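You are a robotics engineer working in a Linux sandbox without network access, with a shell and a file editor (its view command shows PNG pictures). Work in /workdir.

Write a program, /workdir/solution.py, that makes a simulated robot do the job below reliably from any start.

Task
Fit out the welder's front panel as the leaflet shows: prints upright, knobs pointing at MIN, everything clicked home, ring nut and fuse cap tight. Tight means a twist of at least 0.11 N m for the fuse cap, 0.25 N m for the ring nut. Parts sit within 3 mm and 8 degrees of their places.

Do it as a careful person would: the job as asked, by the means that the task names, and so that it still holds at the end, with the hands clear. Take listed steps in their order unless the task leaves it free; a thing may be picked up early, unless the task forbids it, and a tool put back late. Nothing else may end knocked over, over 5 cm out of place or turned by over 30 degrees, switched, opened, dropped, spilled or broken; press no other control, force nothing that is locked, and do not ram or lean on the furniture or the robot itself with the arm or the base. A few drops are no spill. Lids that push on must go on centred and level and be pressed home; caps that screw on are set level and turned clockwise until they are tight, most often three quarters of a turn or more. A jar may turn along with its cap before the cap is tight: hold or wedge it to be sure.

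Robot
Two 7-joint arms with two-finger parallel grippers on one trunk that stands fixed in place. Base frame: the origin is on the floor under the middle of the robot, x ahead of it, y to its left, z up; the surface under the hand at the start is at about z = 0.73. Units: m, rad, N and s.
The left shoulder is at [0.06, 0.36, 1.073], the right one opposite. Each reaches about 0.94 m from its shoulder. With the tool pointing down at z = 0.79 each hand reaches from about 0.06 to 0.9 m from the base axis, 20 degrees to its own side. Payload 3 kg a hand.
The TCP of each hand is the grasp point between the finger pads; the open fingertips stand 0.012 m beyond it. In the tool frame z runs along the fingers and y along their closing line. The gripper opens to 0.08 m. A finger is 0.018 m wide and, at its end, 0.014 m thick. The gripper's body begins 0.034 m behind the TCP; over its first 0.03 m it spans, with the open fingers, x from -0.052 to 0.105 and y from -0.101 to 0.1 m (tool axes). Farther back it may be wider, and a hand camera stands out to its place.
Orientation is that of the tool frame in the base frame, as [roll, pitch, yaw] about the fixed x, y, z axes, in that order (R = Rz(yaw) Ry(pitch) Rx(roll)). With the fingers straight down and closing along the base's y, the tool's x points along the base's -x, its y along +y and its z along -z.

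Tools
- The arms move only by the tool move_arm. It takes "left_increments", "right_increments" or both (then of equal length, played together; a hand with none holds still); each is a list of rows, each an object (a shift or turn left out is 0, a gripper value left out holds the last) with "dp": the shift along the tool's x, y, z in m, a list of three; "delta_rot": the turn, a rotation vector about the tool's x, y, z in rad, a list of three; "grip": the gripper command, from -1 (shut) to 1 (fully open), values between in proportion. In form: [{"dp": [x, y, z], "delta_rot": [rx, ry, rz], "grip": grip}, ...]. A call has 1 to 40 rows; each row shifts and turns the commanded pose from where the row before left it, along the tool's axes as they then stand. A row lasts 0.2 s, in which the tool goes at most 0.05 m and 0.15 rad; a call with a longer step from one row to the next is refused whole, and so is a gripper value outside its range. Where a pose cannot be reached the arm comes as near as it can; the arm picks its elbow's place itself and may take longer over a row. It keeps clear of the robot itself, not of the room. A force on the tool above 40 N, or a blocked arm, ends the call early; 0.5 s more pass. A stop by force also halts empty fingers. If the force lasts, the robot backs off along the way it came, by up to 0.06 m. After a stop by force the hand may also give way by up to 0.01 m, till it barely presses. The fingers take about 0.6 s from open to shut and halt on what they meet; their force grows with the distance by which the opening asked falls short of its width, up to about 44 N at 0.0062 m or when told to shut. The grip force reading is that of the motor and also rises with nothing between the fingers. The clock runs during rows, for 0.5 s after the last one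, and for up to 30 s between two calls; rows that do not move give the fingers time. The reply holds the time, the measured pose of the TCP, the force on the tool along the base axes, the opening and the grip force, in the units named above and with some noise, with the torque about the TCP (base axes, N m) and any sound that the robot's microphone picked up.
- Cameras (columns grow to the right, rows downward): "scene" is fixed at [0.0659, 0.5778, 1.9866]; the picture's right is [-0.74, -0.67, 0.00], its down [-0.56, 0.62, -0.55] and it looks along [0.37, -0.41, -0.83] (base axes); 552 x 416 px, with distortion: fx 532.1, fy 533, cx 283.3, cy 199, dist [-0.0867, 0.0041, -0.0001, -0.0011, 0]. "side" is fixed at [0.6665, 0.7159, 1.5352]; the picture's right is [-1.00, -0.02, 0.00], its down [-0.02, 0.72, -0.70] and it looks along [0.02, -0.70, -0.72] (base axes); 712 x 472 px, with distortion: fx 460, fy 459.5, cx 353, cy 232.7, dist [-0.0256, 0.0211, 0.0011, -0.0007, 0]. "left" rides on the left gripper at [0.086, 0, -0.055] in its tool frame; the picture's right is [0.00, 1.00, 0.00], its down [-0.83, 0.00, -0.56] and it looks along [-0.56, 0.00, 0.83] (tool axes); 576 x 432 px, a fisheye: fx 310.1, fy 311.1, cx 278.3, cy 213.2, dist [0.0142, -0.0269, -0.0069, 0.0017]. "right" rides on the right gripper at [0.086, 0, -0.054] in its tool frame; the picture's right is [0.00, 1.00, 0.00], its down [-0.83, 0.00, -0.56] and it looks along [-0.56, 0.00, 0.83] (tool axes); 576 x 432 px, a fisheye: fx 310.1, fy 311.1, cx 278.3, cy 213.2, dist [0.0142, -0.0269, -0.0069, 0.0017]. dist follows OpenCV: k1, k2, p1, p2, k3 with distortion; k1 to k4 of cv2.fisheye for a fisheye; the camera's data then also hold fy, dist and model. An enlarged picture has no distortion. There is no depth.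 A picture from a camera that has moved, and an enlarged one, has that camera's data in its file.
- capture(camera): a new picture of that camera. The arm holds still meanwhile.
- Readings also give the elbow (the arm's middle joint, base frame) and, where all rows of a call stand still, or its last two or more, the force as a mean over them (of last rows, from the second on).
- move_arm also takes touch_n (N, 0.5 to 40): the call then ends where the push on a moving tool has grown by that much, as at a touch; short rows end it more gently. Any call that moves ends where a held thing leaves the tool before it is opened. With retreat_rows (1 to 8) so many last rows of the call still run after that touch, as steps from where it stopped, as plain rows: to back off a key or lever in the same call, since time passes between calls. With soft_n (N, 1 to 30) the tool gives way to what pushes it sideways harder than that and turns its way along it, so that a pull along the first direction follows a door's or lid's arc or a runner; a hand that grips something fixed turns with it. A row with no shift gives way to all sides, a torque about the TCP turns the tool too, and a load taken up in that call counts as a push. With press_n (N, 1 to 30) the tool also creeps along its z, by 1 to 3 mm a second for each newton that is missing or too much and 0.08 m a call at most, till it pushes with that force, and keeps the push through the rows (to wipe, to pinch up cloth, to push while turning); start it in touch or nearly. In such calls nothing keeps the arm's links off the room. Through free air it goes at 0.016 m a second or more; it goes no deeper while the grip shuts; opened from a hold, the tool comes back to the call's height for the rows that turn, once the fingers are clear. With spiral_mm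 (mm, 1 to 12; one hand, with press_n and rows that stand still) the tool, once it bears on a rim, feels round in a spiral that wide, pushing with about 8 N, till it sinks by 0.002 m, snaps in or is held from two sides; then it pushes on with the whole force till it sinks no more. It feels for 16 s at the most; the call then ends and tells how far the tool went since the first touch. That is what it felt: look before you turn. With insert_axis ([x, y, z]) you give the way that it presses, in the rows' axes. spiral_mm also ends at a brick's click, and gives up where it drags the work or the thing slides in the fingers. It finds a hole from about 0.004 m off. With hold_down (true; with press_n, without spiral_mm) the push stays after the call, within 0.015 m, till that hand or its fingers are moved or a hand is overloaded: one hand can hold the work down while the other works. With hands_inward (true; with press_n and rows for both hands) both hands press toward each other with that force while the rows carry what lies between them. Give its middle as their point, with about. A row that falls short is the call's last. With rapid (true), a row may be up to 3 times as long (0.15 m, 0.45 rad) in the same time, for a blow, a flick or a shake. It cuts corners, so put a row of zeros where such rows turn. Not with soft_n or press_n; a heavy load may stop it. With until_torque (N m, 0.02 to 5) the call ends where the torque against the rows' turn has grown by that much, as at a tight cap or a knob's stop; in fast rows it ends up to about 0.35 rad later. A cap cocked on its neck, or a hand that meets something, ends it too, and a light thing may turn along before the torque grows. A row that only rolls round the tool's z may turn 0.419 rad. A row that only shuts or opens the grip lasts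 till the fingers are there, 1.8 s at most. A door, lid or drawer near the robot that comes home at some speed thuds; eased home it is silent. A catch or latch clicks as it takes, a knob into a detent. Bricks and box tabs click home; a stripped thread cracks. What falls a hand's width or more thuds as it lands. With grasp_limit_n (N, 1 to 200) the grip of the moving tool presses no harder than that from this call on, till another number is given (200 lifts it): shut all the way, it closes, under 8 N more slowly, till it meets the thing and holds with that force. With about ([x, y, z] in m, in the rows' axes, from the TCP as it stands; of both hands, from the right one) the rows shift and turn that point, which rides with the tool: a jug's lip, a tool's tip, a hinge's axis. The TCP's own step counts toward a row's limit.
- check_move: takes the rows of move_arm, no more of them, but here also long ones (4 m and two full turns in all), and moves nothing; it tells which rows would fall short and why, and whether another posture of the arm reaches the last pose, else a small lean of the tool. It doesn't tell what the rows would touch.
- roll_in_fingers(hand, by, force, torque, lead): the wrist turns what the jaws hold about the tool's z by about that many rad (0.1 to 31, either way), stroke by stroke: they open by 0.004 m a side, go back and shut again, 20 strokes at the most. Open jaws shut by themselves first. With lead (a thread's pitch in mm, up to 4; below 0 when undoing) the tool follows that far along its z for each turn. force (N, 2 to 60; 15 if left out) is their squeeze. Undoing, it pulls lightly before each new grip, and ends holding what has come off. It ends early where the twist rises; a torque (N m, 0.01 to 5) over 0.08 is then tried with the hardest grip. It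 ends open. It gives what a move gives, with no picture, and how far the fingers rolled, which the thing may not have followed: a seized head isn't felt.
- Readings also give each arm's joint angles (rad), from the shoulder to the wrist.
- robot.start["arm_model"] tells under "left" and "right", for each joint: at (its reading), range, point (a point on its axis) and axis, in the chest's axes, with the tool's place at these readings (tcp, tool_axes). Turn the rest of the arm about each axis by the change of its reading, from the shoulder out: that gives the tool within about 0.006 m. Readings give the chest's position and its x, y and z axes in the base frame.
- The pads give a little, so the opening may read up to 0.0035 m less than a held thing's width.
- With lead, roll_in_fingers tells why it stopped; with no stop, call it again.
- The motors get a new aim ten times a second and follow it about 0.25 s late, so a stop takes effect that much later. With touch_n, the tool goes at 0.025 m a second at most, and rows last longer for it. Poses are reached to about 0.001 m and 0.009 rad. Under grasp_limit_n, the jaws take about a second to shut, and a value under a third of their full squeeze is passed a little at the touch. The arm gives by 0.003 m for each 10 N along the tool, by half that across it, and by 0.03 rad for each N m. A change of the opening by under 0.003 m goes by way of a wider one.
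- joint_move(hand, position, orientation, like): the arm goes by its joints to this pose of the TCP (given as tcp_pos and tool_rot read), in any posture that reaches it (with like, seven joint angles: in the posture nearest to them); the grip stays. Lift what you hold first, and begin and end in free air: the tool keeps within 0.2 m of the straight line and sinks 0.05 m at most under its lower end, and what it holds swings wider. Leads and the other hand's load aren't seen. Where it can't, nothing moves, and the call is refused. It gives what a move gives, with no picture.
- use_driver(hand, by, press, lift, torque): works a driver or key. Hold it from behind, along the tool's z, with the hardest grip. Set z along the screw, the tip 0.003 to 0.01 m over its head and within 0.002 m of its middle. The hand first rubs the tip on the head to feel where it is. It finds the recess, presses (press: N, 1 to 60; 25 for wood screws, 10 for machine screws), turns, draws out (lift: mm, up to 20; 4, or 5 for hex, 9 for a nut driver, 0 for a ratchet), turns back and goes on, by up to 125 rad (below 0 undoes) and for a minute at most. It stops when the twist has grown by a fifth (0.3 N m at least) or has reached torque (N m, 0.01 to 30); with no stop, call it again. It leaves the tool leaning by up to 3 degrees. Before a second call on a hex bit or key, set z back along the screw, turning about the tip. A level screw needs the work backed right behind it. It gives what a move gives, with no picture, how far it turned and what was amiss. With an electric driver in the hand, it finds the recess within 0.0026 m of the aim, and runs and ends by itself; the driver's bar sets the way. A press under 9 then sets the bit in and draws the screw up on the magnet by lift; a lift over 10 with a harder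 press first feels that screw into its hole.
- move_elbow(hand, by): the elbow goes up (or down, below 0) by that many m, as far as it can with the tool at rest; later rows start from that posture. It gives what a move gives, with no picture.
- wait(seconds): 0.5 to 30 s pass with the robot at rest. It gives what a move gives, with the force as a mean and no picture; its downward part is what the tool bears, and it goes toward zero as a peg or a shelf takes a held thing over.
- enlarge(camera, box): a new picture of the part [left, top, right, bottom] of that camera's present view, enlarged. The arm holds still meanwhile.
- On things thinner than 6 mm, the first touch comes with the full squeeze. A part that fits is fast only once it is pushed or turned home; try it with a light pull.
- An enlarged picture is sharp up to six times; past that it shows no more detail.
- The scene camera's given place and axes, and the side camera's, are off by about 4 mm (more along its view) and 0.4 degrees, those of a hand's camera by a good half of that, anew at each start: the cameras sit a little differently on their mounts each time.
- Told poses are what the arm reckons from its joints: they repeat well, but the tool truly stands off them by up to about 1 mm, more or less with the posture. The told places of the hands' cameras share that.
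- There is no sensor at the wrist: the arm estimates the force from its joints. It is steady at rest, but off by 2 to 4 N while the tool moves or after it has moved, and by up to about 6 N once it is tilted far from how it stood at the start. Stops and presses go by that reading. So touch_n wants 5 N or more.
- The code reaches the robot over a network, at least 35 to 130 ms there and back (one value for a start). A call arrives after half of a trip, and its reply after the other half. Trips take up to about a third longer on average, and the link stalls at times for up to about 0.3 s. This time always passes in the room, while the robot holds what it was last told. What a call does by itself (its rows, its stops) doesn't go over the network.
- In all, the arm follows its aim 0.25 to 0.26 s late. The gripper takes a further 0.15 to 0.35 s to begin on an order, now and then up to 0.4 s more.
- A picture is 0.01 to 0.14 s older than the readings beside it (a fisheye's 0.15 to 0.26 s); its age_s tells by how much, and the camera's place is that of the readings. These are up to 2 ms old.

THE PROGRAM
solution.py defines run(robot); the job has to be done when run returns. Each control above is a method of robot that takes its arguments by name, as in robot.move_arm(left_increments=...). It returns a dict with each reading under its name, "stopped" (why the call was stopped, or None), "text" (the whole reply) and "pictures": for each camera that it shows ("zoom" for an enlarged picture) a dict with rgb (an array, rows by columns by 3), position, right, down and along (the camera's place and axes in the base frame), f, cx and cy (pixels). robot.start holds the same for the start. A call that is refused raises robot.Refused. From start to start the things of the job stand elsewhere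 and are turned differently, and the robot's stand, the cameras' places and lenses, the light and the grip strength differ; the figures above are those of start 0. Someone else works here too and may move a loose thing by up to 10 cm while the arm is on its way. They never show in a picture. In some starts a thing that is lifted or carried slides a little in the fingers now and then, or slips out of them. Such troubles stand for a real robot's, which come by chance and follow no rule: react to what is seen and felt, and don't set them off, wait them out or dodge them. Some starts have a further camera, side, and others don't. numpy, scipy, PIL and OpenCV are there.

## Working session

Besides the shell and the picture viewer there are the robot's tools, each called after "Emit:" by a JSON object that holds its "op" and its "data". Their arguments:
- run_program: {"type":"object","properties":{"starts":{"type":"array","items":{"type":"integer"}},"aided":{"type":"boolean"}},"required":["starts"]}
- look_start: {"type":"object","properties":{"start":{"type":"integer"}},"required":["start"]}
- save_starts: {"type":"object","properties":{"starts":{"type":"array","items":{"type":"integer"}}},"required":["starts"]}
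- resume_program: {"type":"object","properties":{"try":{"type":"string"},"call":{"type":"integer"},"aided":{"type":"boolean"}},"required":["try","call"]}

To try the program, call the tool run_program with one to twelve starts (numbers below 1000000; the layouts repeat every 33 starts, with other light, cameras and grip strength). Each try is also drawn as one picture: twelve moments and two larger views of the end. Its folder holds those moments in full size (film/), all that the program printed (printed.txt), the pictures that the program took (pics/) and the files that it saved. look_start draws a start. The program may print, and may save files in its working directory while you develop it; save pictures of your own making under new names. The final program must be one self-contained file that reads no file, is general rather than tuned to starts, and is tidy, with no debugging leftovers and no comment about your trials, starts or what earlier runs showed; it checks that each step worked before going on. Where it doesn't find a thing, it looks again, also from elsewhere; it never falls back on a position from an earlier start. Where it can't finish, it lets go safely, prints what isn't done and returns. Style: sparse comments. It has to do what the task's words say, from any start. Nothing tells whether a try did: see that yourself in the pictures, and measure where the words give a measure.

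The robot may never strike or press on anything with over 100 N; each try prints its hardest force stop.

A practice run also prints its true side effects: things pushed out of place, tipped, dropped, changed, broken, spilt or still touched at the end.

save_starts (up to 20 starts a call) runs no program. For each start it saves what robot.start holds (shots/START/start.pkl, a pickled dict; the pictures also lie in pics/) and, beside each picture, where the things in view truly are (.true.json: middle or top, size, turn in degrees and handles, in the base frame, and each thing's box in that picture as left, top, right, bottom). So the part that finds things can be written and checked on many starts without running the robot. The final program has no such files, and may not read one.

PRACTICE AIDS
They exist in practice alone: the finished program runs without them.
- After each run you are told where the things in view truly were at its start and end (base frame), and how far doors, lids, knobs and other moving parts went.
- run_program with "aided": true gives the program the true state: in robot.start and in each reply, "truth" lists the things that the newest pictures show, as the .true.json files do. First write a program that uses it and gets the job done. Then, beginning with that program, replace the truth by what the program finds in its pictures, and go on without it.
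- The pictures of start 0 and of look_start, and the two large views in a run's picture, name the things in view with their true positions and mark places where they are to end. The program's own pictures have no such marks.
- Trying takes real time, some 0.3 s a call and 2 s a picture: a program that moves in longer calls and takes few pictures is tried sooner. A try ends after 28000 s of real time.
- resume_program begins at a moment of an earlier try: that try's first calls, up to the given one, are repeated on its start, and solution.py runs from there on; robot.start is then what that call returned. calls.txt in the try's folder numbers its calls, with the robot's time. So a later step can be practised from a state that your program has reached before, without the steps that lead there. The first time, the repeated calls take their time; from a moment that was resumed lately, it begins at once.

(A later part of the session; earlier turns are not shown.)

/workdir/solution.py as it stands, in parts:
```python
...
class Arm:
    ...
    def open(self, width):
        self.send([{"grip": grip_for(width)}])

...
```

```bash
cd /workdir; for r in runs/029_* runs/030_*; do echo -n "$r: "; grep -A1 "in hand fuse \[" $r/log.txt | grep insert | cut -c1-110 | tr '\n' '|'; echo; done; for r in runs/029_* runs/030_*; do echo -n "$r: "; grep -A3 "in hand insulating" $r/log.txt | grep -E "insert|top|in hand" | cut -c1-70 | tr '\n' '|'; echo; done
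```

```text
runs/029_start207: #462 insert 3 [0.5 -0.5 -3.2]  5.6 [-1, 0, 1.4] stopped in row 10 (right hand): it sank and bears again, or is|
runs/029_start208: #392 insert 3 [-0.2 -1.1 -2.2]  5.4 [-1.4, 2.5, 0] stopped in row 10 (right hand): it sank and bears again, or|
runs/029_start211: #431 insert 3 [-1.5 -0.4 -2.8]  5.4 [1.1, 1.7, 0] stopped in row 10 (right hand): it sank and bears again, or |
runs/029_start212: #438 insert 3 [-0.4 -0.4 -3.4]  5.5 [0.9, 1.2, 0.6] stopped in row 10 (right hand): it sank and bears again, o|
runs/029_start213: #451 insert 3 [0.9 1.6 -3.1]  5.6 [-1.3, -0.6, 0.1] stopped in row 10 (right hand): it sank and bears again, o|
runs/029_start214: #377 insert 3 [0.6 -0.1 -2.7]  5.3 [-0.7, 2.3, 1.9] stopped in row 10 (right hand): it sank and bears again, o|
runs/029_start216: #474 insert 3 [0.2 -0.5 -1.7]  5.3 [-2.8, -0.6, 2.4] stopped in row 10 (right hand): it sank and bears again, |
runs/029_start218: #388 insert 3 [-0.8 -1.5 -3.2]  5.4 [0.6, 0.6, -0.7] stopped in row 10 (right hand): it sank and bears again, |
runs/029_start219: #382 insert 3 [1.2 0.4 -2.5]  5.3 [0.9, 0.3, -1] stopped in row 10 (right hand): it sank and bears again, or i|
runs/029_start220: #526 insert 3 [-1.5 -1.2 -3.2]  5.5 [-0.1, 0.2, -0.8] stopped in row 10 (right hand): it sank and bears again,|
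runs/030_start231: #471 insert 3 [-0.5 1.3 -3.2]  5.4 [0.9, -0.1, 0.9]  the force on the tool passed its limit at 40 N (the readi|
runs/030_start233: #431 insert 3 [-0.8 -0.8 -2.9]  5.4 [1.7, 0.9, -1.2] stopped in row 10 (right hand): it sank and bears again, |
runs/030_start236: #393 insert 3 [-1.6 -0.8 -3.0]  5.4 [2.1, 2.1, -0.5] stopped in row 10 (right hand): it sank and bears again, |
runs/030_start237: #447 insert 3 [-1.0 0.5 -1.5]  5.4 [1.4, 0.2, 0.5] stopped in row 10 (right hand): it sank and bears again, or|
runs/030_start242: #369 insert 3 [-0.6 0.9 -2.3]  5.6 [-0.6, -2.4, 0.2] stopped in row 10 (right hand): it sank and bears again, |
runs/030_start250: #430 insert 3 [-0.4 -0.8 -2.7]  5.6 [2.1, 1.9, 2] stopped in row 10 (right hand): it sank and bears again, or |
runs/030_start254: #401 insert 3 [-0.7 -0.9 -2.7]  5.5 [1.4, 1.3, -0.3] stopped in row 10 (right hand): it sank and bears again, |
runs/030_start255: #469 insert 3 [0.6 2.8 -3.3]  5.6 [0.4, -1.5, 5.2] |
runs/030_start257: #493 insert 3 [-1.0 -0.8 -2.7]  5.4 [-0.4, 0.7, 1.4] stopped in row 10 (right hand): it sank and bears again, |
runs/030_start258: #494 insert 3 [-0.8 0.3 -3.1]  5.3 [1.4, 2.2, 1.2] stopped in row 10 (right hand): it sank and bears again, or|
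runs/029_start207: #356 in hand insulating bush [[0.0888 0.6487 -0.5007], tilt, 1, yaw, -|#358 insert None [0.6336 0.4158 0.6319]  37.6 [-1.7, -0.9, 11.1] |#362   . move_arm None stopped in row 6 (right hand): the force on the|#362 top 0.3 [1.5, -0.3, 1.9]|
runs/029_start208: #287 in hand insulating bush [[0.0421 0.0452 0.3993], tilt, 0, yaw, 12|#291 insert None [3.1 -4.0 7.8]  37.6 [4, -6.6, 7.9] |#297 insert 3 [0.6012 -0.602 -0.5617]  37.2 [-0.8, -0.4, 0.9] stopped |#301   . move_arm None stopped in row 5 (right hand): the force on the|
runs/029_start211: #303 in hand insulating bush [[0.3601 0.3108 0.1999], tilt, 0, yaw, 46|#307 insert None [0.9 -1.2 14.3]  37.6 [-0.4, -1.4, 10.6] |#313 insert 3 [-0.4205 0.1898 0.7762]  37.6 [0.5, -1, 1.6] stopped in |#317   . move_arm None stopped in row 6 (left hand): the force on the |
runs/029_start212: #325 in hand insulating bush [[-0.1217 0.6362 -1.2], tilt, 1, yaw, 32]|#329 insert None [0.6538 0.2347 0.3494]  37.4 [-3.2, -0.3, 10.6] |#333   . move_arm None stopped in row 6 (right hand): the force on the|#333 top 0.1 [0.3, 0.9, 1.6]|
runs/029_start213: #331 in hand insulating bush [[0.369 0.2113 0.1999], tilt, 0, yaw, -15|#333 insert None [0.6375 0.5201 0.5688]  36.7 [-1.6, -1.1, 12] |#337   . move_arm None stopped in row 6 (right hand): the force on the|#337 top 0.4 [1, -1.5, -2.3]|
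runs/029_start214: #267 in hand insulating bush [[0.4 1.9 1.2], tilt, 0, yaw, 132]|#271 insert None [1.1 -0.5 13.0]  37.2 [-2, 1.2, 12.6] |#276 insert 3 [-0.8488 0.3163 -0.6923]  37.2 [3, -5, -2.6] |#280   . move_arm None stopped in row 6 (left hand): the force on the |
runs/029_start216: #360 in hand insulating bush [[0.7 2.0 0.4], tilt, 0, yaw, 128]|#364 insert None [0.0 0.2 13.5]  38.1 [-5.3, 3.5, 11.2] |#368 insert 3 [-0.4 -4.9 6.6]  38.1 [0.6, 1.8, 1.5] stopped in row 10 |#372   . move_arm None stopped in row 5 (left hand): the force on the |
runs/029_start218: #283 in hand insulating bush [[0.8 1.6 0.9], tilt, 0, yaw, -137]|#287 insert None [0.5923 0.4978 -0.5086]  37.2 [-0.2, -1.6, 5.1] |#291   . move_arm None stopped in row 5 (right hand): the force on the|#291 top 0.5 [-0.7, 0.8, -0.1]|
runs/029_start219: #272 in hand insulating bush [[-0.5008 0.4173 -1.046], tilt, 0, yaw, 1|#276 insert None [1.155 0.9662 0.9887]  37.6 [-3, -3.7, 13.9] |#280   . move_arm None stopped in row 6 (right hand): the force on the|#280 top 0.8 [-0.3, -0.6, -0.7]|
runs/029_start220: #360 in hand insulating bush [[0.2544 0.4707 0.7998], tilt, 0, yaw, -6|#362 insert None [0.8224 0.5875 -0.9029]  37.2 [-1.1, 0.5, 11.1] |#366   . move_arm None stopped in row 6 (right hand): the force on the|#366 top 0.1 [-0.9, -0.1, 1.2]|
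runs/030_start231: #321 in hand insulating bush [[-0.5948 -0.6387 -0.1004], tilt, 0, yaw,|#325 insert None [1.4 0.1 14.3]  38.1 [-2.6, -0.1, 12.1] |#330 insert 3 [1.9 5.6 8.3]  38.1 [0, -0.8, 1.6] stopped in row 10 (ri|#334   . move_arm None stopped in row 4 (right hand): the force on the|#357 in hand insulating bush [[-1.1 -1.8 3.7], tilt, 20, yaw, 146]|#359 insert None [1.4 0.8 8.3]  38.6 [-1.4, 5.1, 11.1] |#365 insert 3 [1.9 3.9 3.5]  38.2 [0.8, -0.6, -0.1] stopped in row 10 |#369   . move_arm None stopped in row 5 (left hand): the force on the |
runs/030_start233: #327 in hand insulating bush [[0.0859 -0.3589 -0.1001], tilt, 0, yaw, |#329 insert None [0.5442 0.7141 0.2729]  36.9 [-3.7, -2.6, 11.9] |#333   . move_arm None stopped in row 6 (right hand): the force on the|#333 top 0.2 [0.3, -1, -0.6]|
runs/030_start236: #287 in hand insulating bush [[0.6413 -0.1288 0.3804], tilt, 0, yaw, 1|#290 insert None [0.488 0.0015 -0.7516]  38.1 [-4.2, -1.4, 11.7] |#294   . move_arm None stopped in row 6 (right hand): the force on the|#294 top 0.3 [2.2, 1.9, -0.1]|
runs/030_start237: #337 in hand insulating bush [[0.1067 -0.5839 -0.0003], tilt, 0, yaw, |#340 insert None [0.5676 0.4752 0.4036]  37.4 [-1.8, -0.7, 11.1] |#344   . move_arm None stopped in row 6 (right hand): the force on the|#344 top 0.5 [-0.4, 4.1, 1.3]|
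runs/030_start242: #252 in hand insulating bush [[-0.2142 -0.0718 0.1998], tilt, 0, yaw, |#256 insert None [0.6794 -0.7485 -0.646]  37.3 [-4.3, 1.3, 12] |#260   . move_arm None stopped in row 5 (left hand): the force on the |#260 top 0.4 [-1.2, 0.6, -1.2]|
runs/030_start250: #327 in hand insulating bush [[0.4194 0.1484 0.4997], tilt, 0, yaw, 14|#331 insert None [0.9948 0.9302 -0.0293]  38.1 [-4.5, -1, 11.7] |#335   . move_arm None stopped in row 5 (right hand): the force on the|#335 top 0.6 [-0.5, 0, 0.9]|
runs/030_start254: #288 in hand insulating bush [[0.5429 -1.061 -0.0001], tilt, 1, yaw, 1|#291 insert None [0.6723 0.8475 0.4528]  37.0 [-1.6, -2.5, 13.3] |#295   . move_arm None stopped in row 6 (right hand): the force on the|#295 top 0.5 [0.6, -0.4, 0.4]|
runs/030_start255: #295 in hand insulating bush [[0.2095 -0.5034 0.6], tilt, 0, yaw, 85]|#299 insert None [0.8682 0.0684 0.2941]  36.7 [-5.4, -1.4, 11] |#303   . move_arm None stopped in row 5 (right hand): the force on the|#303 top 0.3 [-2.6, -0.2, 1.2]|
runs/030_start257: #263 in hand insulating bush [[0.2486 0.3226 -0.3002], tilt, 0, yaw, 6|#267 insert None [0.5096 0.1232 0.7078]  36.9 [-4.2, -4.1, 12.4] |#271   . move_arm None stopped in row 6 (right hand): the force on the|#271 top 0.8 [0.7, 0.1, 1.5]|
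runs/030_start258: #381 in hand insulating bush [[-0.0426 0.5791 0.5999], tilt, 0, yaw, 1|#383 insert None [-0.2336 0.6007 -0.024]  37.6 [-0.4, 1.3, 12.4] |#387   . move_arm None stopped in row 6 (right hand): the force on the|#387 top 0.4 [1.5, 3.4, -0.3]|
```

```bash
cd /workdir; cat dev/build.sh; dev/build.sh final; wc -l solution.py; grep -c DEV solution.py; awk 'length>120' solution.py | wc -l; python3 -c "import ast;ast.parse(open('solution.py').read())"; tail -20 solution.py; cp solution.py /tmp/final_v1.py
```

```text
#!/bin/bash
# build.sh [final]
cd /workdir
if [ "$1" = final ]; then cat src/*.py | grep -v '#DEV' | python3 -c "
import sys; s=sys.stdin.read(); print(s.replace('    job = Job(robot)\n        job.run()','    Job(robot).run()'),end='')" > solution.py
else cat src/*.py dev/spy.py $2 > solution.py; fi
python3 -m py_compile solution.py && wc -l solution.py
2353 solution.py
2353 solution.py
0
0
                self.handle(part)
            except (Trouble, self.robot.Refused) as trouble:
                print(trouble)
                part.troubles += 1

    def run(self):
        try:
            self.locate_panel()
            self.survey(self.first_views)
            self.fit_parts()
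        except (Trouble, self.robot.Refused) as trouble:
            print(trouble)
        for arm in self.arms.values():
            self.park(arm)
        missing = [part.name for part in self.parts if not part.mounted]
        print("not done: " + ", ".join(missing) if missing else "the panel is fitted out")


def run(robot):
    Job(robot).run()
```

Emit:
{"op": "run_program", "data": {"starts": [260,263,265,267,268,271,272,273,276,281]}}

```text
start 260: the program ran to its end; ended at 1231 s after 637 calls; force stops 1, the hardest at 40 N; side effects: none; picture: runs/031_start260/film.png
truly, at the start (base frame, m): insulating bush middle [0.685, -0.503, 0.741], turned -71.0 degrees; torch connector middle [0.48, -0.17, 0.748], turned -93.0 degrees; panel fuse middle [0.571, -0.329, 0.75], turned -86.0 degrees; volt meter middle [0.472, 0.055, 0.742], turned 50.0 degrees; amp meter middle [0.677, 0.408, 0.742], turned -33.0 degrees; gas rocker middle [0.799, 0.181, 0.745], turned 18.0 degrees; power rocker middle [0.465, 0.312, 0.745], turned 22.0 degrees; voltage knob middle [0.578, 0.152, 0.763], turned 0.0 degrees; speed knob middle [0.585, 0.385, 0.739], turned -177.0 degrees; ready lens middle [0.507, -0.318, 0.745], turned -176.0 degrees; overheat lens middle [0.795, -0.238, 0.745], turned -94.0 degrees; minus terminal middle [0.77, 0.404, 0.745], turned -135.0 degrees; plus terminal middle [0.781, 0.122, 0.745], turned 31.0 degrees; ring nut middle [0.692, -0.314, 0.765], turned 152.0 degrees; fuse cap middle [0.563, -0.4, 0.765], turned -176.0 degrees; control parts board middle [0.65, 0.23, 0.742], turned -90.0 degrees
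truly, at the end (base frame, m): insulating bush middle [0.6, -0.102, 0.777], turned -10.0 degrees; torch connector middle [0.6, -0.102, 0.788], turned -89.0 degrees; volt meter middle [0.726, 0.018, 0.766], turned -90.0 degrees; amp meter middle [0.726, -0.052, 0.766], turned -90.0 degrees; gas rocker middle [0.726, -0.118, 0.769], turned -90.0 degrees; power rocker middle [0.726, -0.17, 0.769], turned -91.0 degrees; voltage knob middle [0.664, 0.018, 0.782], turned -90.0 degrees; speed knob middle [0.664, -0.052, 0.782], turned -91.0 degrees; ready lens middle [0.676, -0.118, 0.769], turned 142.0 degrees; overheat lens middle [0.676, -0.17, 0.769], turned -74.0 degrees; minus terminal middle [0.594, 0.03, 0.768], turned 154.0 degrees; plus terminal middle [0.594, -0.022, 0.768], turned -19.0 degrees; ring nut middle [0.6, -0.102, 0.785], turned 135.0 degrees; fuse cap middle [0.604, -0.174, 0.784], turned -94.0 degrees
the gas rocker slipped out of the fingers
the speed knob slipped out of the fingers
the panel is fitted out

start 263: the program ran to its end; ended at 1085 s after 579 calls; force stops 0; side effects: none; picture: runs/031_start263/film.png
truly, at the start (base frame, m): insulating bush middle [0.599, -0.155, 0.741], turned 95.0 degrees; torch connector middle [0.464, 0.04, 0.748], turned -136.0 degrees; panel fuse middle [0.58, -0.246, 0.75], turned -92.0 degrees; volt meter middle [0.507, 0.435, 0.742], turned -8.0 degrees; amp meter middle [0.405, 0.44, 0.742], turned 71.0 degrees; gas rocker middle [0.427, 0.187, 0.745], turned -51.0 degrees; power rocker middle [0.919, 0.276, 0.745], turned 138.0 degrees; voltage knob middle [0.593, 0.249, 0.763], turned 4.0 degrees; speed knob middle [0.583, 0.406, 0.763], turned -86.0 degrees; ready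 lens middle [0.401, -0.382, 0.745], turned -25.0 degrees; overheat lens middle [0.451, -0.046, 0.745], turned 83.0 degrees; minus terminal middle [0.902, 0.357, 0.745], turned -34.0 degrees; plus terminal middle [0.5, 0.188, 0.745], turned 83.0 degrees; ring nut middle [0.718, -0.28, 0.765], turned -92.0 degrees; fuse cap middle [0.577, -0.353, 0.765], turned -92.0 degrees; control parts board middle [0.66, 0.332, 0.742], turned -86.0 degrees
truly, at the end (base frame, m): torch connector middle [0.6, -0.002, 0.788], turned -90.0 degrees; volt meter middle [0.726, 0.118, 0.766], turned -89.0 degrees; amp meter middle [0.726, 0.048, 0.766], turned -90.0 degrees; gas rocker middle [0.726, -0.018, 0.769], turned -90.0 degrees; power rocker middle [0.726, -0.07, 0.769], turned -90.0 degrees; voltage knob middle [0.664, 0.118, 0.782], turned -90.0 degrees; speed knob middle [0.664, 0.048, 0.782], turned -90.0 degrees; ready lens middle [0.676, -0.018, 0.769], turned 5.0 degrees; overheat lens middle [0.676, -0.07, 0.769], turned 43.0 degrees; minus terminal middle [0.594, 0.13, 0.768], turned -164.0 degrees; plus terminal middle [0.594, 0.078, 0.768], turned 63.0 degrees; ring nut middle [0.6, -0.002, 0.785], turned -112.0 degrees; fuse cap middle [0.604, -0.074, 0.784], turned -85.0 degrees
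the panel is fitted out

start 265: the program ran to its end; ended at 939 s after 481 calls; force stops 0; side effects: none; picture: runs/031_start265/film.png
truly, at the start (base frame, m): insulating bush middle [0.529, -0.212, 0.741], turned 168.0 degrees; torch connector middle [0.507, 0.075, 0.748], turned 115.0 degrees; panel fuse middle [0.616, -0.301, 0.75], turned -86.0 degrees; volt meter middle [0.497, 0.231, 0.742], turned 74.0 degrees; amp meter middle [0.777, 0.232, 0.742], turned 91.0 degrees; gas rocker middle [0.861, 0.311, 0.745], turned -166.0 degrees; power rocker middle [0.669, 0.436, 0.745], turned -83.0 degrees; voltage knob middle [0.578, 0.201, 0.763], turned 0.0 degrees; speed knob middle [0.597, 0.263, 0.763], turned -152.0 degrees; ready lens middle [0.553, -0.348, 0.745], turned -33.0 degrees; overheat lens middle [0.432, -0.258, 0.745], turned -111.0 degrees; minus terminal middle [0.432, 0.065, 0.745], turned -46.0 degrees; plus terminal middle [0.429, 0.17, 0.745], turned 146.0 degrees; ring nut middle [0.755, -0.339, 0.765], turned 6.0 degrees; fuse cap middle [0.621, -0.373, 0.765], turned -134.0 degrees; control parts board middle [0.65, 0.28, 0.742], turned -90.0 degrees
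truly, at the end (base frame, m): insulating bush middle [0.601, -0.052, 0.777], turned -173.0 degrees; torch connector middle [0.6, -0.053, 0.788], turned -90.0 degrees; volt meter middle [0.726, 0.068, 0.766], turned -90.0 degrees; amp meter middle [0.726, -0.002, 0.766], turned -90.0 degrees; gas rocker middle [0.726, -0.068, 0.769], turned -90.0 degrees; power rocker middle [0.726, -0.12, 0.769], turned -90.0 degrees; voltage knob middle [0.664, 0.068, 0.782], turned -90.0 degrees; speed knob middle [0.664, -0.002, 0.782], turned -90.0 degrees; ready lens middle [0.676, -0.068, 0.769], turned -73.0 degrees; overheat lens middle [0.676, -0.12, 0.769], turned -61.0 degrees; minus terminal middle [0.594, 0.08, 0.768], turned -65.0 degrees; plus terminal middle [0.594, 0.028, 0.768], turned 125.0 degrees; ring nut middle [0.6, -0.052, 0.785], turned -19.0 degrees; fuse cap middle [0.604, -0.124, 0.784], turned -89.0 degrees
the panel is fitted out

start 267: the program ran to its end; ended at 992 s after 509 calls; force stops 0; side effects: none; picture: runs/031_start267/film.png
truly, at the start (base frame, m): insulating bush middle [0.438, -0.261, 0.741], turned -32.0 degrees; torch connector middle [0.573, -0.532, 0.748], turned -155.0 degrees; panel fuse middle [0.589, -0.324, 0.75], turned -94.0 degrees; volt meter middle [0.45, -0.021, 0.742], turned -168.0 degrees; amp meter middle [0.594, 0.402, 0.742], turned -114.0 degrees; gas rocker middle [0.488, 0.043, 0.745], turned -119.0 degrees; power rocker middle [0.791, 0.291, 0.745], turned 175.0 degrees; voltage knob middle [0.578, 0.152, 0.763], turned 0.0 degrees; speed knob middle [0.578, 0.309, 0.763], turned -90.0 degrees; ready lens middle [0.461, -0.197, 0.745], turned 125.0 degrees; overheat lens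 middle [0.501, -0.276, 0.745], turned 30.0 degrees; minus terminal middle [0.788, 0.11, 0.745], turned -119.0 degrees; plus terminal middle [0.854, 0.38, 0.745], turned -175.0 degrees; ring nut middle [0.734, -0.366, 0.765], turned -94.0 degrees; fuse cap middle [0.581, -0.43, 0.765], turned -94.0 degrees; control parts board middle [0.65, 0.23, 0.742], turned -90.0 degrees
truly, at the end (base frame, m): insulating bush middle [0.601, -0.102, 0.777], turned -20.0 degrees; torch connector middle [0.601, -0.102, 0.788], turned -90.0 degrees; volt meter middle [0.726, 0.018, 0.766], turned -90.0 degrees; amp meter middle [0.726, -0.052, 0.766], turned -89.0 degrees; gas rocker middle [0.726, -0.118, 0.769], turned -90.0 degrees; power rocker middle [0.726, -0.17, 0.769], turned -90.0 degrees; voltage knob middle [0.664, 0.018, 0.782], turned -90.0 degrees; speed knob middle [0.664, -0.052, 0.782], turned -90.0 degrees; ready lens middle [0.676, -0.118, 0.769], turned -176.0 degrees; overheat lens middle [0.676, -0.17, 0.769], turned -10.0 degrees; minus terminal middle [0.594, 0.03, 0.768], turned -158.0 degrees; plus terminal middle [0.594, -0.022, 0.768], turned 155.0 degrees; ring nut middle [0.6, -0.102, 0.785], turned -47.0 degrees; fuse cap middle [0.604, -0.174, 0.784], turned -86.0 degrees
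the panel is fitted out

start 268: the program ran to its end; ended at 1288 s after 636 calls; force stops 0; side effects: none; picture: runs/031_start268/film.png
truly, at the start (base frame, m): insulating bush middle [0.594, -0.234, 0.741], turned -177.0 degrees; torch connector middle [0.555, -0.478, 0.748], turned 153.0 degrees; panel fuse middle [0.679, -0.267, 0.75], turned -96.0 degrees; volt meter middle [0.868, 0.343, 0.742], turned 84.0 degrees; amp meter middle [0.691, 0.457, 0.742], turned -146.0 degrees; gas rocker middle [0.862, 0.113, 0.742], turned 175.0 degrees; power rocker middle [0.848, 0.247, 0.745], turned -116.0 degrees; voltage knob middle [0.621, 0.163, 0.744], turned -178.0 degrees; speed knob middle [0.628, 0.359, 0.763], turned -90.0 degrees; ready lens middle [0.611, -0.286, 0.745], turned 5.0 degrees; overheat lens middle [0.535, -0.313, 0.745], turned 131.0 degrees; minus terminal middle [0.517, 0.054, 0.745], turned 19.0 degrees; plus terminal middle [0.495, 0.245, 0.745], turned 135.0 degrees; ring nut middle [0.814, -0.31, 0.765], turned -96.0 degrees; fuse cap middle [0.669, -0.373, 0.765], turned -96.0 degrees; control parts board middle [0.7, 0.28, 0.742], turned -90.0 degrees
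truly, at the end (base frame, m): insulating bush middle [0.651, -0.052, 0.777], turned 173.0 degrees; torch connector middle [0.651, -0.052, 0.788], turned -90.0 degrees; volt meter middle [0.776, 0.068, 0.766], turned -90.0 degrees; amp meter middle [0.776, -0.002, 0.766], turned -90.0 degrees; gas rocker middle [0.776, -0.068, 0.769], turned -90.0 degrees; power rocker middle [0.776, -0.12, 0.769], turned -90.0 degrees; voltage knob middle [0.714, 0.068, 0.782], turned -89.0 degrees; speed knob middle [0.714, -0.002, 0.782], turned -90.0 degrees; ready lens middle [0.726, -0.068, 0.769], turned -24.0 degrees; overheat lens middle [0.726, -0.12, 0.769], turned 91.0 degrees; minus terminal middle [0.644, 0.08, 0.768], turned 29.0 degrees; plus terminal middle [0.644, 0.028, 0.768], turned 115.0 degrees; ring nut middle [0.65, -0.052, 0.785], turned -118.0 degrees; fuse cap middle [0.654, -0.124, 0.784], turned -88.0 degrees
the amp meter has moved
the panel is fitted out

start 271: the program ran to its end; ended at 1008 s after 495 calls; force stops 0; side effects: none; picture: runs/031_start271/film.png
truly, at the start (base frame, m): insulating bush middle [0.871, -0.479, 0.741], turned 126.0 degrees; torch connector middle [0.484, -0.281, 0.748], turned 15.0 degrees; volt meter middle [0.575, -0.029, 0.742], turned 86.0 degrees; amp meter middle [0.468, -0.196, 0.742], turned -9.0 degrees; gas rocker middle [0.527, 0.186, 0.745], turned -172.0 degrees; power rocker middle [0.471, 0.155, 0.745], turned -104.0 degrees; voltage knob middle [0.628, 0.052, 0.763], turned 0.0 degrees; speed knob middle [0.628, 0.209, 0.763], turned -90.0 degrees; ready lens middle [0.814, -0.403, 0.745], turned -100.0 degrees; overheat lens middle [0.553, -0.229, 0.745], turned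 -107.0 degrees; minus terminal middle [0.644, 0.306, 0.745], turned -146.0 degrees; plus terminal middle [0.764, 0.288, 0.745], turned 3.0 degrees; ring nut middle [0.726, -0.484, 0.765], turned -93.0 degrees; fuse cap middle [0.584, -0.552, 0.765], turned -93.0 degrees; control parts board middle [0.7, 0.13, 0.742], turned -90.0 degrees; small transformer middle [0.688, 0.381, 0.753], turned -90.0 degrees
truly, at the end (base frame, m): insulating bush middle [0.65, -0.202, 0.777], turned 156.0 degrees; torch connector middle [0.65, -0.202, 0.788], turned -90.0 degrees; volt meter middle [0.776, -0.082, 0.766], turned -90.0 degrees; amp meter middle [0.776, -0.152, 0.766], turned -90.0 degrees; gas rocker middle [0.776, -0.218, 0.769], turned -90.0 degrees; power rocker middle [0.776, -0.27, 0.769], turned -90.0 degrees; voltage knob middle [0.714, -0.082, 0.782], turned -90.0 degrees; speed knob middle [0.714, -0.152, 0.782], turned -89.0 degrees; ready lens middle [0.726, -0.218, 0.769], turned -69.0 degrees; overheat lens middle [0.726, -0.27, 0.769], turned -147.0 degrees; minus terminal middle [0.644, -0.07, 0.768], turned -146.0 degrees; plus terminal middle [0.644, -0.122, 0.768], turned 3.0 degrees; ring nut middle [0.65, -0.202, 0.785], turned -53.0 degrees; fuse cap middle [0.654, -0.274, 0.784], turned -96.0 degrees
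the ring nut has moved
the panel is fitted out

start 272: the program ran to its end; ended at 1068 s after 515 calls; force stops 0; side effects: none; picture: runs/031_start272/film.png
truly, at the start (base frame, m): insulating bush middle [0.452, -0.422, 0.741], turned -72.0 degrees; torch connector middle [0.469, -0.101, 0.748], turned 91.0 degrees; panel fuse middle [0.541, -0.342, 0.75], turned -92.0 degrees; volt meter middle [0.649, 0.401, 0.742], turned -119.0 degrees; amp meter middle [0.386, 0.281, 0.742], turned 112.0 degrees; gas rocker middle [0.779, 0.148, 0.745], turned -126.0 degrees; power rocker middle [0.787, 0.358, 0.745], turned 141.0 degrees; voltage knob middle [0.578, 0.151, 0.763], turned 0.0 degrees; speed knob middle [0.56, 0.28, 0.763], turned 2.0 degrees; ready lens middle [0.789, -0.307, 0.745], turned 113.0 degrees; overheat lens middle [0.549, -0.511, 0.745], turned -103.0 degrees; minus terminal middle [0.477, 0.048, 0.745], turned -154.0 degrees; plus terminal middle [0.399, 0.127, 0.745], turned -129.0 degrees; ring nut middle [0.679, -0.376, 0.765], turned -92.0 degrees; fuse cap middle [0.538, -0.449, 0.765], turned -92.0 degrees; control parts board middle [0.65, 0.23, 0.742], turned -90.0 degrees
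truly, at the end (base frame, m): insulating bush middle [0.601, -0.102, 0.777], turned -29.0 degrees; torch connector middle [0.601, -0.103, 0.788], turned -89.0 degrees; volt meter middle [0.726, 0.018, 0.766], turned -90.0 degrees; amp meter middle [0.726, -0.052, 0.766], turned -90.0 degrees; gas rocker middle [0.726, -0.118, 0.769], turned -90.0 degrees; power rocker middle [0.726, -0.17, 0.769], turned -90.0 degrees; voltage knob middle [0.664, 0.018, 0.782], turned -89.0 degrees; speed knob middle [0.664, -0.052, 0.782], turned -90.0 degrees; ready lens middle [0.676, -0.118, 0.769], turned 72.0 degrees; overheat lens middle [0.676, -0.17, 0.769], turned -73.0 degrees; minus terminal middle [0.594, 0.03, 0.768], turned -154.0 degrees; plus terminal middle [0.594, -0.022, 0.768], turned -149.0 degrees; ring nut middle [0.6, -0.102, 0.785], turned -45.0 degrees; fuse cap middle [0.604, -0.174, 0.784], turned -96.0 degrees
the volt meter has moved
the panel is fitted out

start 273: the program ran to its end; ended at 1058 s after 528 calls; force stops 0; side effects: none; picture: runs/031_start273/film.png
truly, at the start (base frame, m): insulating bush middle [0.824, -0.328, 0.741], turned -167.0 degrees; torch connector middle [0.514, -0.524, 0.748], turned 84.0 degrees; panel fuse middle [0.574, -0.339, 0.75], turned -90.0 degrees; volt meter middle [0.802, 0.338, 0.742], turned 102.0 degrees; amp meter middle [0.447, 0.12, 0.742], turned -126.0 degrees; gas rocker middle [0.515, 0.277, 0.745], turned -50.0 degrees; power rocker middle [0.41, 0.206, 0.745], turned 14.0 degrees; voltage knob middle [0.577, 0.097, 0.743], turned 32.0 degrees; speed knob middle [0.59, 0.302, 0.763], turned -89.0 degrees; ready lens middle [0.606, -0.564, 0.745], turned 166.0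 degrees; overheat lens middle [0.493, -0.432, 0.745], turned -80.0 degrees; minus terminal middle [0.466, 0.02, 0.745], turned 165.0 degrees; plus terminal middle [0.465, -0.069, 0.745], turned 104.0 degrees; ring nut middle [0.712, -0.37, 0.765], turned -90.0 degrees; fuse cap middle [0.576, -0.456, 0.765], turned 11.0 degrees; torch parts board middle [0.65, -0.37, 0.742], turned -90.0 degrees
truly, at the end (base frame, m): insulating bush middle [0.601, -0.101, 0.777], turned -177.0 degrees; torch connector middle [0.6, -0.101, 0.788], turned -90.0 degrees; volt meter middle [0.726, 0.018, 0.766], turned -90.0 degrees; amp meter middle [0.726, -0.052, 0.766], turned -90.0 degrees; gas rocker middle [0.726, -0.118, 0.769], turned -89.0 degrees; power rocker middle [0.726, -0.17, 0.769], turned -90.0 degrees; voltage knob middle [0.664, 0.018, 0.782], turned -89.0 degrees; speed knob middle [0.664, -0.052, 0.782], turned -90.0 degrees; ready lens middle [0.676, -0.118, 0.769], turned -63.0 degrees; overheat lens middle [0.676, -0.17, 0.769], turned -50.0 degrees; minus terminal middle [0.594, 0.03, 0.768], turned 165.0 degrees; plus terminal middle [0.594, -0.022, 0.768], turned 85.0 degrees; ring nut middle [0.6, -0.102, 0.785], turned -42.0 degrees; fuse cap middle [0.604, -0.174, 0.784], turned -83.0 degrees
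the panel is fitted out

start 276: the program ran to its end; ended at 1032 s after 512 calls; force stops 0; side effects: none; picture: runs/031_start276/film.png
truly, at the start (base frame, m): insulating bush middle [0.457, -0.12, 0.741], turned -157.0 degrees; torch connector middle [0.522, -0.341, 0.748], turned 130.0 degrees; volt meter middle [0.489, 0.016, 0.742], turned 159.0 degrees; amp meter middle [0.474, 0.214, 0.742], turned 115.0 degrees; gas rocker middle [0.749, 0.373, 0.745], turned 29.0 degrees; power rocker middle [0.8, 0.252, 0.745], turned 110.0 degrees; voltage knob middle [0.578, 0.152, 0.763], turned 0.0 degrees; speed knob middle [0.587, 0.253, 0.763], turned 112.0 degrees; ready lens middle [0.576, -0.494, 0.745], turned -162.0 degrees; overheat lens middle [0.474, -0.046, 0.745], turned -147.0 degrees; minus terminal middle [0.425, 0.103, 0.745], turned 95.0 degrees; plus terminal middle [0.858, 0.329, 0.745], turned -146.0 degrees; ring nut middle [0.765, -0.375, 0.765], turned -89.0 degrees; fuse cap middle [0.627, -0.453, 0.765], turned -89.0 degrees; control parts board middle [0.65, 0.23, 0.742], turned -90.0 degrees; torch parts board middle [0.703, -0.376, 0.742], turned -89.0 degrees
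truly, at the end (base frame, m): insulating bush middle [0.6, -0.101, 0.777], turned -150.0 degrees; torch connector middle [0.6, -0.101, 0.788], turned -90.0 degrees; volt meter middle [0.726, 0.018, 0.766], turned -90.0 degrees; amp meter middle [0.726, -0.052, 0.766], turned -90.0 degrees; gas rocker middle [0.726, -0.118, 0.769], turned -90.0 degrees; power rocker middle [0.726, -0.17, 0.769], turned -90.0 degrees; voltage knob middle [0.664, 0.018, 0.782], turned -90.0 degrees; speed knob middle [0.664, -0.052, 0.782], turned -89.0 degrees; ready lens middle [0.676, -0.118, 0.769], turned -132.0 degrees; overheat lens middle [0.676, -0.17, 0.769], turned 173.0 degrees; minus terminal middle [0.594, 0.03, 0.768], turned 76.0 degrees; plus terminal middle [0.594, -0.022, 0.768], turned -176.0 degrees; ring nut middle [0.6, -0.102, 0.785], turned -43.0 degrees; fuse cap middle [0.604, -0.174, 0.784], turned -90.0 degrees
the panel is fitted out

start 281: the program ran to its end; ended at 1254 s after 617 calls; force stops 0; side effects: none; picture: runs/031_start281/film.png
truly, at the start (base frame, m): insulating bush middle [0.421, -0.207, 0.741], turned -103.0 degrees; torch connector middle [0.806, -0.289, 0.748], turned -153.0 degrees; panel fuse middle [0.574, -0.289, 0.75], turned -90.0 degrees; volt meter middle [0.551, 0.457, 0.742], turned -14.0 degrees; amp meter middle [0.639, 0.446, 0.742], turned 4.0 degrees; gas rocker middle [0.762, 0.39, 0.745], turned 166.0 degrees; power rocker middle [0.855, 0.287, 0.745], turned 67.0 degrees; voltage knob middle [0.519, 0.199, 0.763], turned -3.0 degrees; speed knob middle [0.527, 0.284, 0.763], turned -94.0 degrees; ready lens middle [0.801, -0.203, 0.745], turned -38.0 degrees; overheat lens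 middle [0.794, -0.164, 0.738], turned -57.0 degrees; minus terminal middle [0.778, 0.197, 0.745], turned 86.0 degrees; plus terminal middle [0.498, 0.048, 0.745], turned 62.0 degrees; ring nut middle [0.7, -0.327, 0.765], turned 158.0 degrees; fuse cap middle [0.574, -0.396, 0.765], turned -90.0 degrees; control parts board middle [0.594, 0.274, 0.742], turned -93.0 degrees
truly, at the end (base frame, m): insulating bush middle [0.601, -0.052, 0.777], turned -92.0 degrees; torch connector middle [0.601, -0.051, 0.788], turned -89.0 degrees; volt meter middle [0.726, 0.068, 0.766], turned -90.0 degrees; amp meter middle [0.726, -0.002, 0.766], turned -90.0 degrees; gas rocker middle [0.726, -0.068, 0.769], turned -90.0 degrees; power rocker middle [0.726, -0.12, 0.769], turned -90.0 degrees; voltage knob middle [0.664, 0.068, 0.782], turned -92.0 degrees; speed knob middle [0.664, -0.002, 0.782], turned -90.0 degrees; ready lens middle [0.676, -0.068, 0.769], turned -18.0 degrees; overheat lens middle [0.676, -0.12, 0.769], turned 50.0 degrees; minus terminal middle [0.594, 0.08, 0.768], turned 47.0 degrees; plus terminal middle [0.594, 0.028, 0.768], turned 61.0 degrees; ring nut middle [0.6, -0.052, 0.785], turned 133.0 degrees; fuse cap middle [0.604, -0.124, 0.784], turned -97.0 degrees
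the volt meter slipped out of the fingers
the power rocker has moved
the power rocker slipped out of the fingers
the panel is fitted out
```

View /workdir/runs/031_start260/film.png

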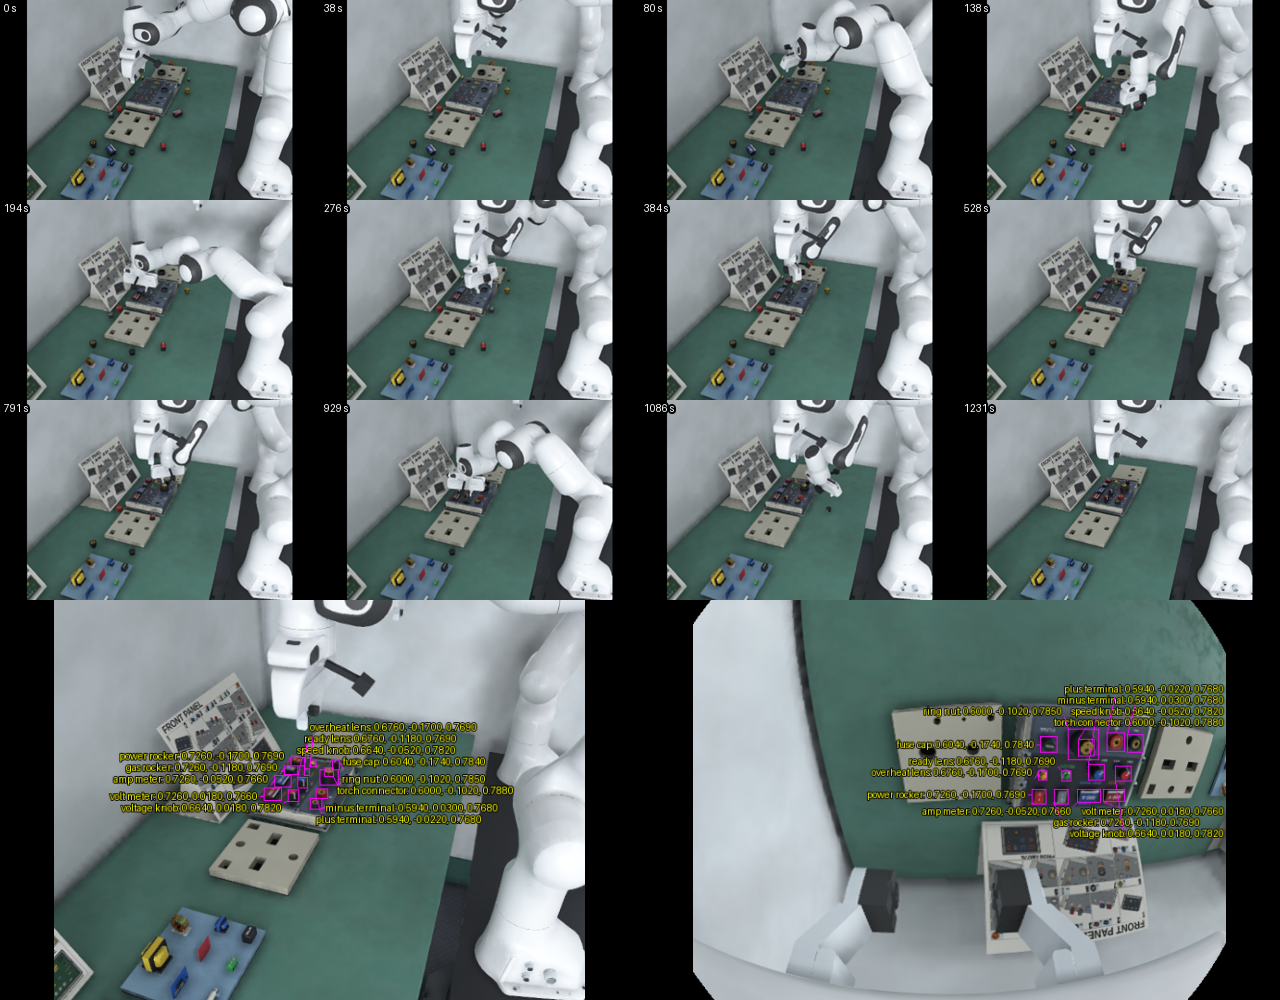

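```bash
cd /workdir; ls runs/031_start260 runs/031_start260/film; head -5 runs/031_start260/calls.txt; grep -v -E "move_arm$|enlarge$|capture$|check_move$|joint_move$" runs/031_start260/calls.txt | head -20
```

```text
runs/031_start260:
calls.txt
film
film.png
pics
printed.txt
solution.py

runs/031_start260/film:
00_0s.png
01_38s.png
02_80s.png
03_138s.png
04_194s.png
05_276s.png
06_384s.png
07_528s.png
08_791s.png
09_929s.png
10_1086s.png
11_1231s.png
1 1.0 s move_arm
2 2.3 s joint_move
3 3.4 s move_arm
4 4.8 s joint_move
5 7.6 s move_arm
338 588.0 s roll_in_fingers
339 634.2 s roll_in_fingers
410 790.8 s roll_in_fingers
411 825.7 s roll_in_fingers
```

```bash
cd /workdir; cat src/d_parts.py | sed -n 1,215p
```

```text
# ---------------------------------------------------------------- the parts

NEUTRAL = np.array([0.29, 0.11])
# Tone (brightness, two hues), and its spread in brightness, in saturation and across it.
MATERIALS = {
    "glare": ((0.00, 0.30, 0.11), (0.25, 0.04, 0.04)),
    "sheen": ((-0.30, 0.295, 0.125), (0.30, 0.02, 0.02)),
    "black": ((-0.72, 0.24, 0.09), (0.36, 0.10, 0.05)),
    "shade": ((-0.80, 0.08, 0.04), (0.42, 0.13, 0.05)),
    "white": ((0.60, 0.31, 0.09), (0.28, 0.06, 0.06)),
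    "steel": ((0.10, 0.20, 0.06), (0.48, 0.11, 0.06)),
    "grey": ((0.15, 0.27, 0.14), (0.26, 0.04, 0.04)),
    "brass": ((-0.15, 0.48, -0.58), (0.40, 0.26, 0.10)),
    "red": ((-0.27, 1.17, 0.12), (0.28, 0.30, 0.08)),
    "blue": ((-0.15, -0.06, 0.67), (0.26, 0.20, 0.10)),
    "green": ((-0.20, -0.52, -0.45), (0.26, 0.22, 0.08)),
    "yellow": ((0.12, 0.52, -0.88), (0.25, 0.30, 0.08)),
    "orange": ((-0.08, 0.83, -0.48), (0.30, 0.15, 0.08)),
}
TO_MIN = yawed(225 * DEG)


def oblong(width, depth, z, x=0.0, y=0.0):
    return np.array([(x + a * width / 2, y + b * depth / 2, z) for a, b in ((1, 1), (-1, 1), (-1, -1), (1, -1))])


def stroke(x0, y0, x1, y1, width, z):
    along = np.array([x1 - x0, y1 - y0, 0.0])
    across = np.cross((0, 0, 1), along) / np.linalg.norm(along) * width / 2
    start = np.array([x0, y0, z])
    return np.array([start - across, start + along - across, start + along + across, start + across])


def solid(material, *outlines, marks=()):
    """A convex body with flat marks on it; a mark's corners run anticlockwise as seen from outside."""
    return material, np.vstack(outlines), marks


def drum(material, diameter, bottom, top, chamfer=0.0, marks=()):
    foot = [disc(diameter - 2 * chamfer, bottom)] if chamfer else []
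    return solid(material, *foot, disc(diameter, bottom + chamfer), disc(diameter, top), marks=marks)


class Shape:
    """A part as a stack of convex bodies, in mm from the middle of its foot, its print along y."""

    def __init__(self, *solids, square=False, turned=False):
        self.parts, self.square, self.turned = solids, square, turned or square
        self.dial = turned and not square
        self.materials = sorted(({s[0] for s in solids} | {m[0] for s in solids for m in s[2]}) - {"any"})
        self.colour = next(name for name in [*reversed(MATERIALS), "gleam", "glint"] if name in self.materials)
        label = {name: i + 1 for i, name in enumerate(self.materials)} | {"any": 0}
        chunks, self.solids = [], []

        def keep(points):
            first = sum(map(len, chunks))
            chunks.append(points * MM)
            return slice(first, first + len(points))

        for material, points, marks in solids:
            faces = [(label[name], keep(p), np.cross(p[1] - p[0], p[2] - p[1]), p[0] * MM) for name, p in marks]
            self.solids.append((label[material], keep(points), points[:, 2].min() * MM, faces))
        self.points = np.vstack(chunks)
        self.bodies = [self.points[span] for _, span, _, _ in self.solids]
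        self.hull = np.vstack(self.bodies)
        self.middle = np.array([0, 0, (self.hull[:, 2].min() + self.hull[:, 2].max()) / 2])
        self.radius = np.linalg.norm(self.hull - self.middle, axis=1).max()
        self.foot = self.hull[:, 2].min()

    def head(self):
        """What shows of the part when its stem is in a hole."""
        return Shape(*self.parts[1:], square=self.square, turned=self.turned) if self.parts[1:] else self

    def draw(self, labels, pixels, eye):
        """Paints the materials as seen from eye (in the part's frame)."""
        pixels = (pixels * 16).astype(np.int32)
        below = [s for s in self.solids if s[2] < eye[2]]
        for label, span, _, faces in self.solids[:len(below) - 1 if below else None:-1] + below:
            cv2.fillConvexPoly(labels, cv2.convexHull(pixels[span]), label, shift=4)
            for mark, outline, normal, point in faces:
                if normal @ (eye - point) > 0:
                    cv2.fillConvexPoly(labels, pixels[outline], mark, shift=4)


def meter(colour):
    face = [(colour, oblong(45, 21, 24, y=2.5)), ("white", oblong(45, 4.2, 24, y=-11)),
            ("any", oblong(21.5, 9.4, 24, -5.3, 2.6)), ("any", oblong(7, 9.4, 24, 13.7, 2.6))]
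    return Shape(solid("black", oblong(42, 23, 0), oblong(44.4, 25.6, 1.5), oblong(44.4, 25.6, 17)),
                 solid("black", oblong(49, 30, 17), oblong(49, 30, 22), oblong(46, 27, 23.8), marks=face),
                 square=True)


def rocker(colour):
    def sloped(points):
        return points + np.outer(points[:, 1], (0, 0, 0.173))

    signs = [("ink", stroke(0, 2, 0, 10, 1, 27.3)), ("ink", disc(6.6, 27.3, 12) - (0, 7, 0)),
             (colour, disc(4.6, 27.3, 12) - (0, 7, 0))]
    return Shape(solid("black", oblong(18.6, 25.6, 0), oblong(21, 28, 1.5), oblong(21, 28, 17)),
                 solid("black", oblong(24.6, 31.6, 17), oblong(24.6, 31.6, 22.5), oblong(22.6, 29.6, 24)),
                 solid(colour, oblong(18.8, 26, 24), sloped(oblong(18.8, 26, 27.25)),
                       marks=[(name, sloped(points)) for name, points in signs]),
                 square=True)


def lens(colour):
    return Shape(drum("shade", 12, 0, 17, 1.2), drum("steel", 16.5, 17, 23.5),
                 solid(colour, disc(14, 23.5), disc(13.5, 27), disc(10, 30)))


def terminal(colour):
    socket = [("gloss", disc(31.4, 30))] * (colour == "black") + [("brass", disc(18, 30)), ("any", disc(10, 30))]
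    return Shape(drum(colour, 22, 0, 17, 1.2), drum(colour, 31.4, 17, 30, marks=socket))


def knob(colour):
    side = np.array([(12, -1.1, 3.5), (12, 1.1, 3.5), (12, 1.1, 19), (12, -1.1, 19)])
    pointer = [("white", points @ TO_MIN.T) for points in (stroke(0, 0, 12, 0, 2.2, 19.2), side)]
    return Shape(drum("black", 28.6, 0, 3),
                 drum("black", 23.6, 3, 18.3, marks=[(colour, disc(20.6, 18.8)), *pointer]), turned=True)


def connector():
    holes = [("black", disc(d, 36, 12) + (x, y, 0))
             for x, y, d in ((0, 3.4, 8.5), (0, -8.2, 4), (-8, -4.7, 2.4), (8, -4.7, 2.4))]
    return Shape(drum("brass", 23, 0, 18, 1.2), drum("brass", 35.6, 18, 22),
                 drum("brass", 25.8, 22, 36, marks=holes), turned=True)


def fuse_cap():
    letters = [(-7.1, -2, -7.1, 2), (-7.1, 1.7, -4.4, 1.7), (-7.1, 0, -4.6, 0), (-3.4, -1.2, -3.4, 2),
               (-0.7, -1.2, -0.7, 2), (-3.1, -1.7, -1, -1.7), (0.6, 1.7, 3, 1.7), (0.5, 0.9, 3.2, -0.8),
               (0.4, -1.7, 3, -1.7), (4.5, -2, 4.5, 2), (4.5, 1.7, 7.3, 1.7), (4.5, 0, 7.1, 0), (4.5, -1.7, 7.4, -1.7)]
    return Shape(solid("black", disc(22.4, 0), disc(22.4, 21.8), disc(20, 23),
                       marks=[("gloss", disc(20, 23)), *(("ink", stroke(*line, 0.5, 23)) for line in letters)]),
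                 turned=True)


BUSH = Shape(drum("orange", 31, 0, 15, 1.2, marks=[("any", disc(24, 0)[::-1])]),
             drum("orange", 38.4, 15, 22, marks=[("any", disc(24, 22))]))
NUT = Shape(drum("black", 51.6, 0, 22, marks=[
    *((name, disc(size, 22)) for name, size in (("gloss", 51.6), ("edge", 30), ("any", 26))),
    *((name, disc(size, 0)[::-1]) for name, size in (("gloss", 51.6), ("edge", 43), ("black", 39), ("any", 28)))]))
FUSE = Shape(drum("glint", 6, 0, 6), drum("cream", 5.6, 6, 26), drum("glint", 6, 26, 32))
FUSE_IN_HOLE = Shape(drum("gap", 7.8, 20, 20.1), drum("any", 5.8, 20.1, 30.5), drum("gleam", 5.8, 30.5, 32))
FUSE_IN_HOLDER = Shape(drum("any", 5.4, 21, 26), drum("steel", 6, 26, 32))


class Part:
    def __init__(self, name, shape, hole, seat, entry, tip, clicks=False, thread=None):
        """hole: x, y on the panel; seat, entry: its foot's height over the panel when pushed in and when
        it first meets the hole; tip: how far up it the fingertips hold it (all mm).
        thread: its lead (mm), how far it screws down (mm) and the twist to give it (N m)."""
        self.name, self.shape, self.clicks, self.thread = name, shape, clicks, thread
        self.head = FUSE_IN_HOLE if shape is FUSE else shape.head()
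        self.hole, self.seat, self.entry, self.tip = np.array(hole) * MM, seat * MM, entry * MM, tip * MM
        self.pose, self.guess, self.last_seen = None, None, None
        self.mounted, self.just_moved, self.attempts, self.troubles = False, False, 0, 0

    @property
    def middle(self):
        return apply(self.pose, self.shape.middle)

    def twin_of(self, other):
        """Whether the two differ in colour only."""
        return np.array_equal(self.shape.hull, other.shape.hull)

    def target(self, panel):
        return panel @ frame([*self.hole, self.seat])


def leaflet_steps():
    return [
        Part("volt meter", meter("red"), (-88, 66), -17, 0, 18.2, clicks=True),
        Part("amp meter", meter("blue"), (-18, 66), -17, 0, 18.2, clicks=True),
        Part("gas rocker", rocker("grey"), (48, 66), -17, 0, 18.2, clicks=True),
        Part("power rocker", rocker("red"), (100, 66), -17, 0, 18.2, clicks=True),
        Part("ready lens", lens("green"), (48, 16), -17, 0, 18.2, clicks=True),
        Part("overheat lens", lens("yellow"), (100, 16), -17, 0, 18.2, clicks=True),
        Part("insulating bush", BUSH, (32, -60), -5, 10, 16),
        Part("torch connector", connector(), (32, -60), -1, 17, 24),
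        Part("ring nut", NUT, (32, -60), 8.3, 24, 8, thread=(2, 5.3, 0.35)),
        Part("fuse", FUSE, (104, -56), -13, 8, 23.5),
        Part("fuse cap", fuse_cap(), (104, -56), 4.5, 19, 10, thread=(1, 3, 0.16)),
        Part("plus terminal", terminal("red"), (-48, -66), -17, 0, 19, clicks=True),
        Part("minus terminal", terminal("black"), (-100, -66), -17, 0, 19, clicks=True),
        Part("voltage knob", knob("red"), (-88, 4), 2, 14, 6, clicks=True),
        Part("speed knob", knob("blue"), (-18, 4), 2, 14, 6, clicks=True),
    ]


# ---------------------------------------------------------------- fitting shapes to pictures

def material_density(tones, material):
    if material == "gloss":
        return 0.85 * material_density(tones, "black") + 0.15 * material_density(tones, "glare")
    if material == "unlike panel":
        return material_density(tones, "gloss") + 0.5 * material_density(tones, "sheen")
    tone, spread = MATERIALS[material]
    hue = np.array(tone[1:]) - NEUTRAL
    x, y = hue / (np.linalg.norm(hue) + 1e-9)
    axes = np.float32([[1, 0, 0], [0, x, -y], [0, y, x]]) / np.float32(spread)
    distance = np.square((tones - np.float32(tone)) @ axes).sum(-1)
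    return np.exp(-distance / 2) / np.float32(15.75 * np.prod(spread))


def surround_density(tones, surround):
    """How common each pixel's tone is round about, in full light or in shadow."""
    step, low, size = np.array([0.12, 0.04, 0.04]), np.array([-2.2, -1.2, -1.8]), (32, 80, 80)
    bins = np.clip(((tones - low) / step).astype(int), 0, np.array(size) - 1)
    index = np.ravel_multi_index(tuple(np.moveaxis(bins, -1, 0)), size)
    counts = np.bincount(index[surround], minlength=np.prod(size)).reshape(size).astype(np.float32)
    counts[:-2] += 0.25 * counts[2:]
```

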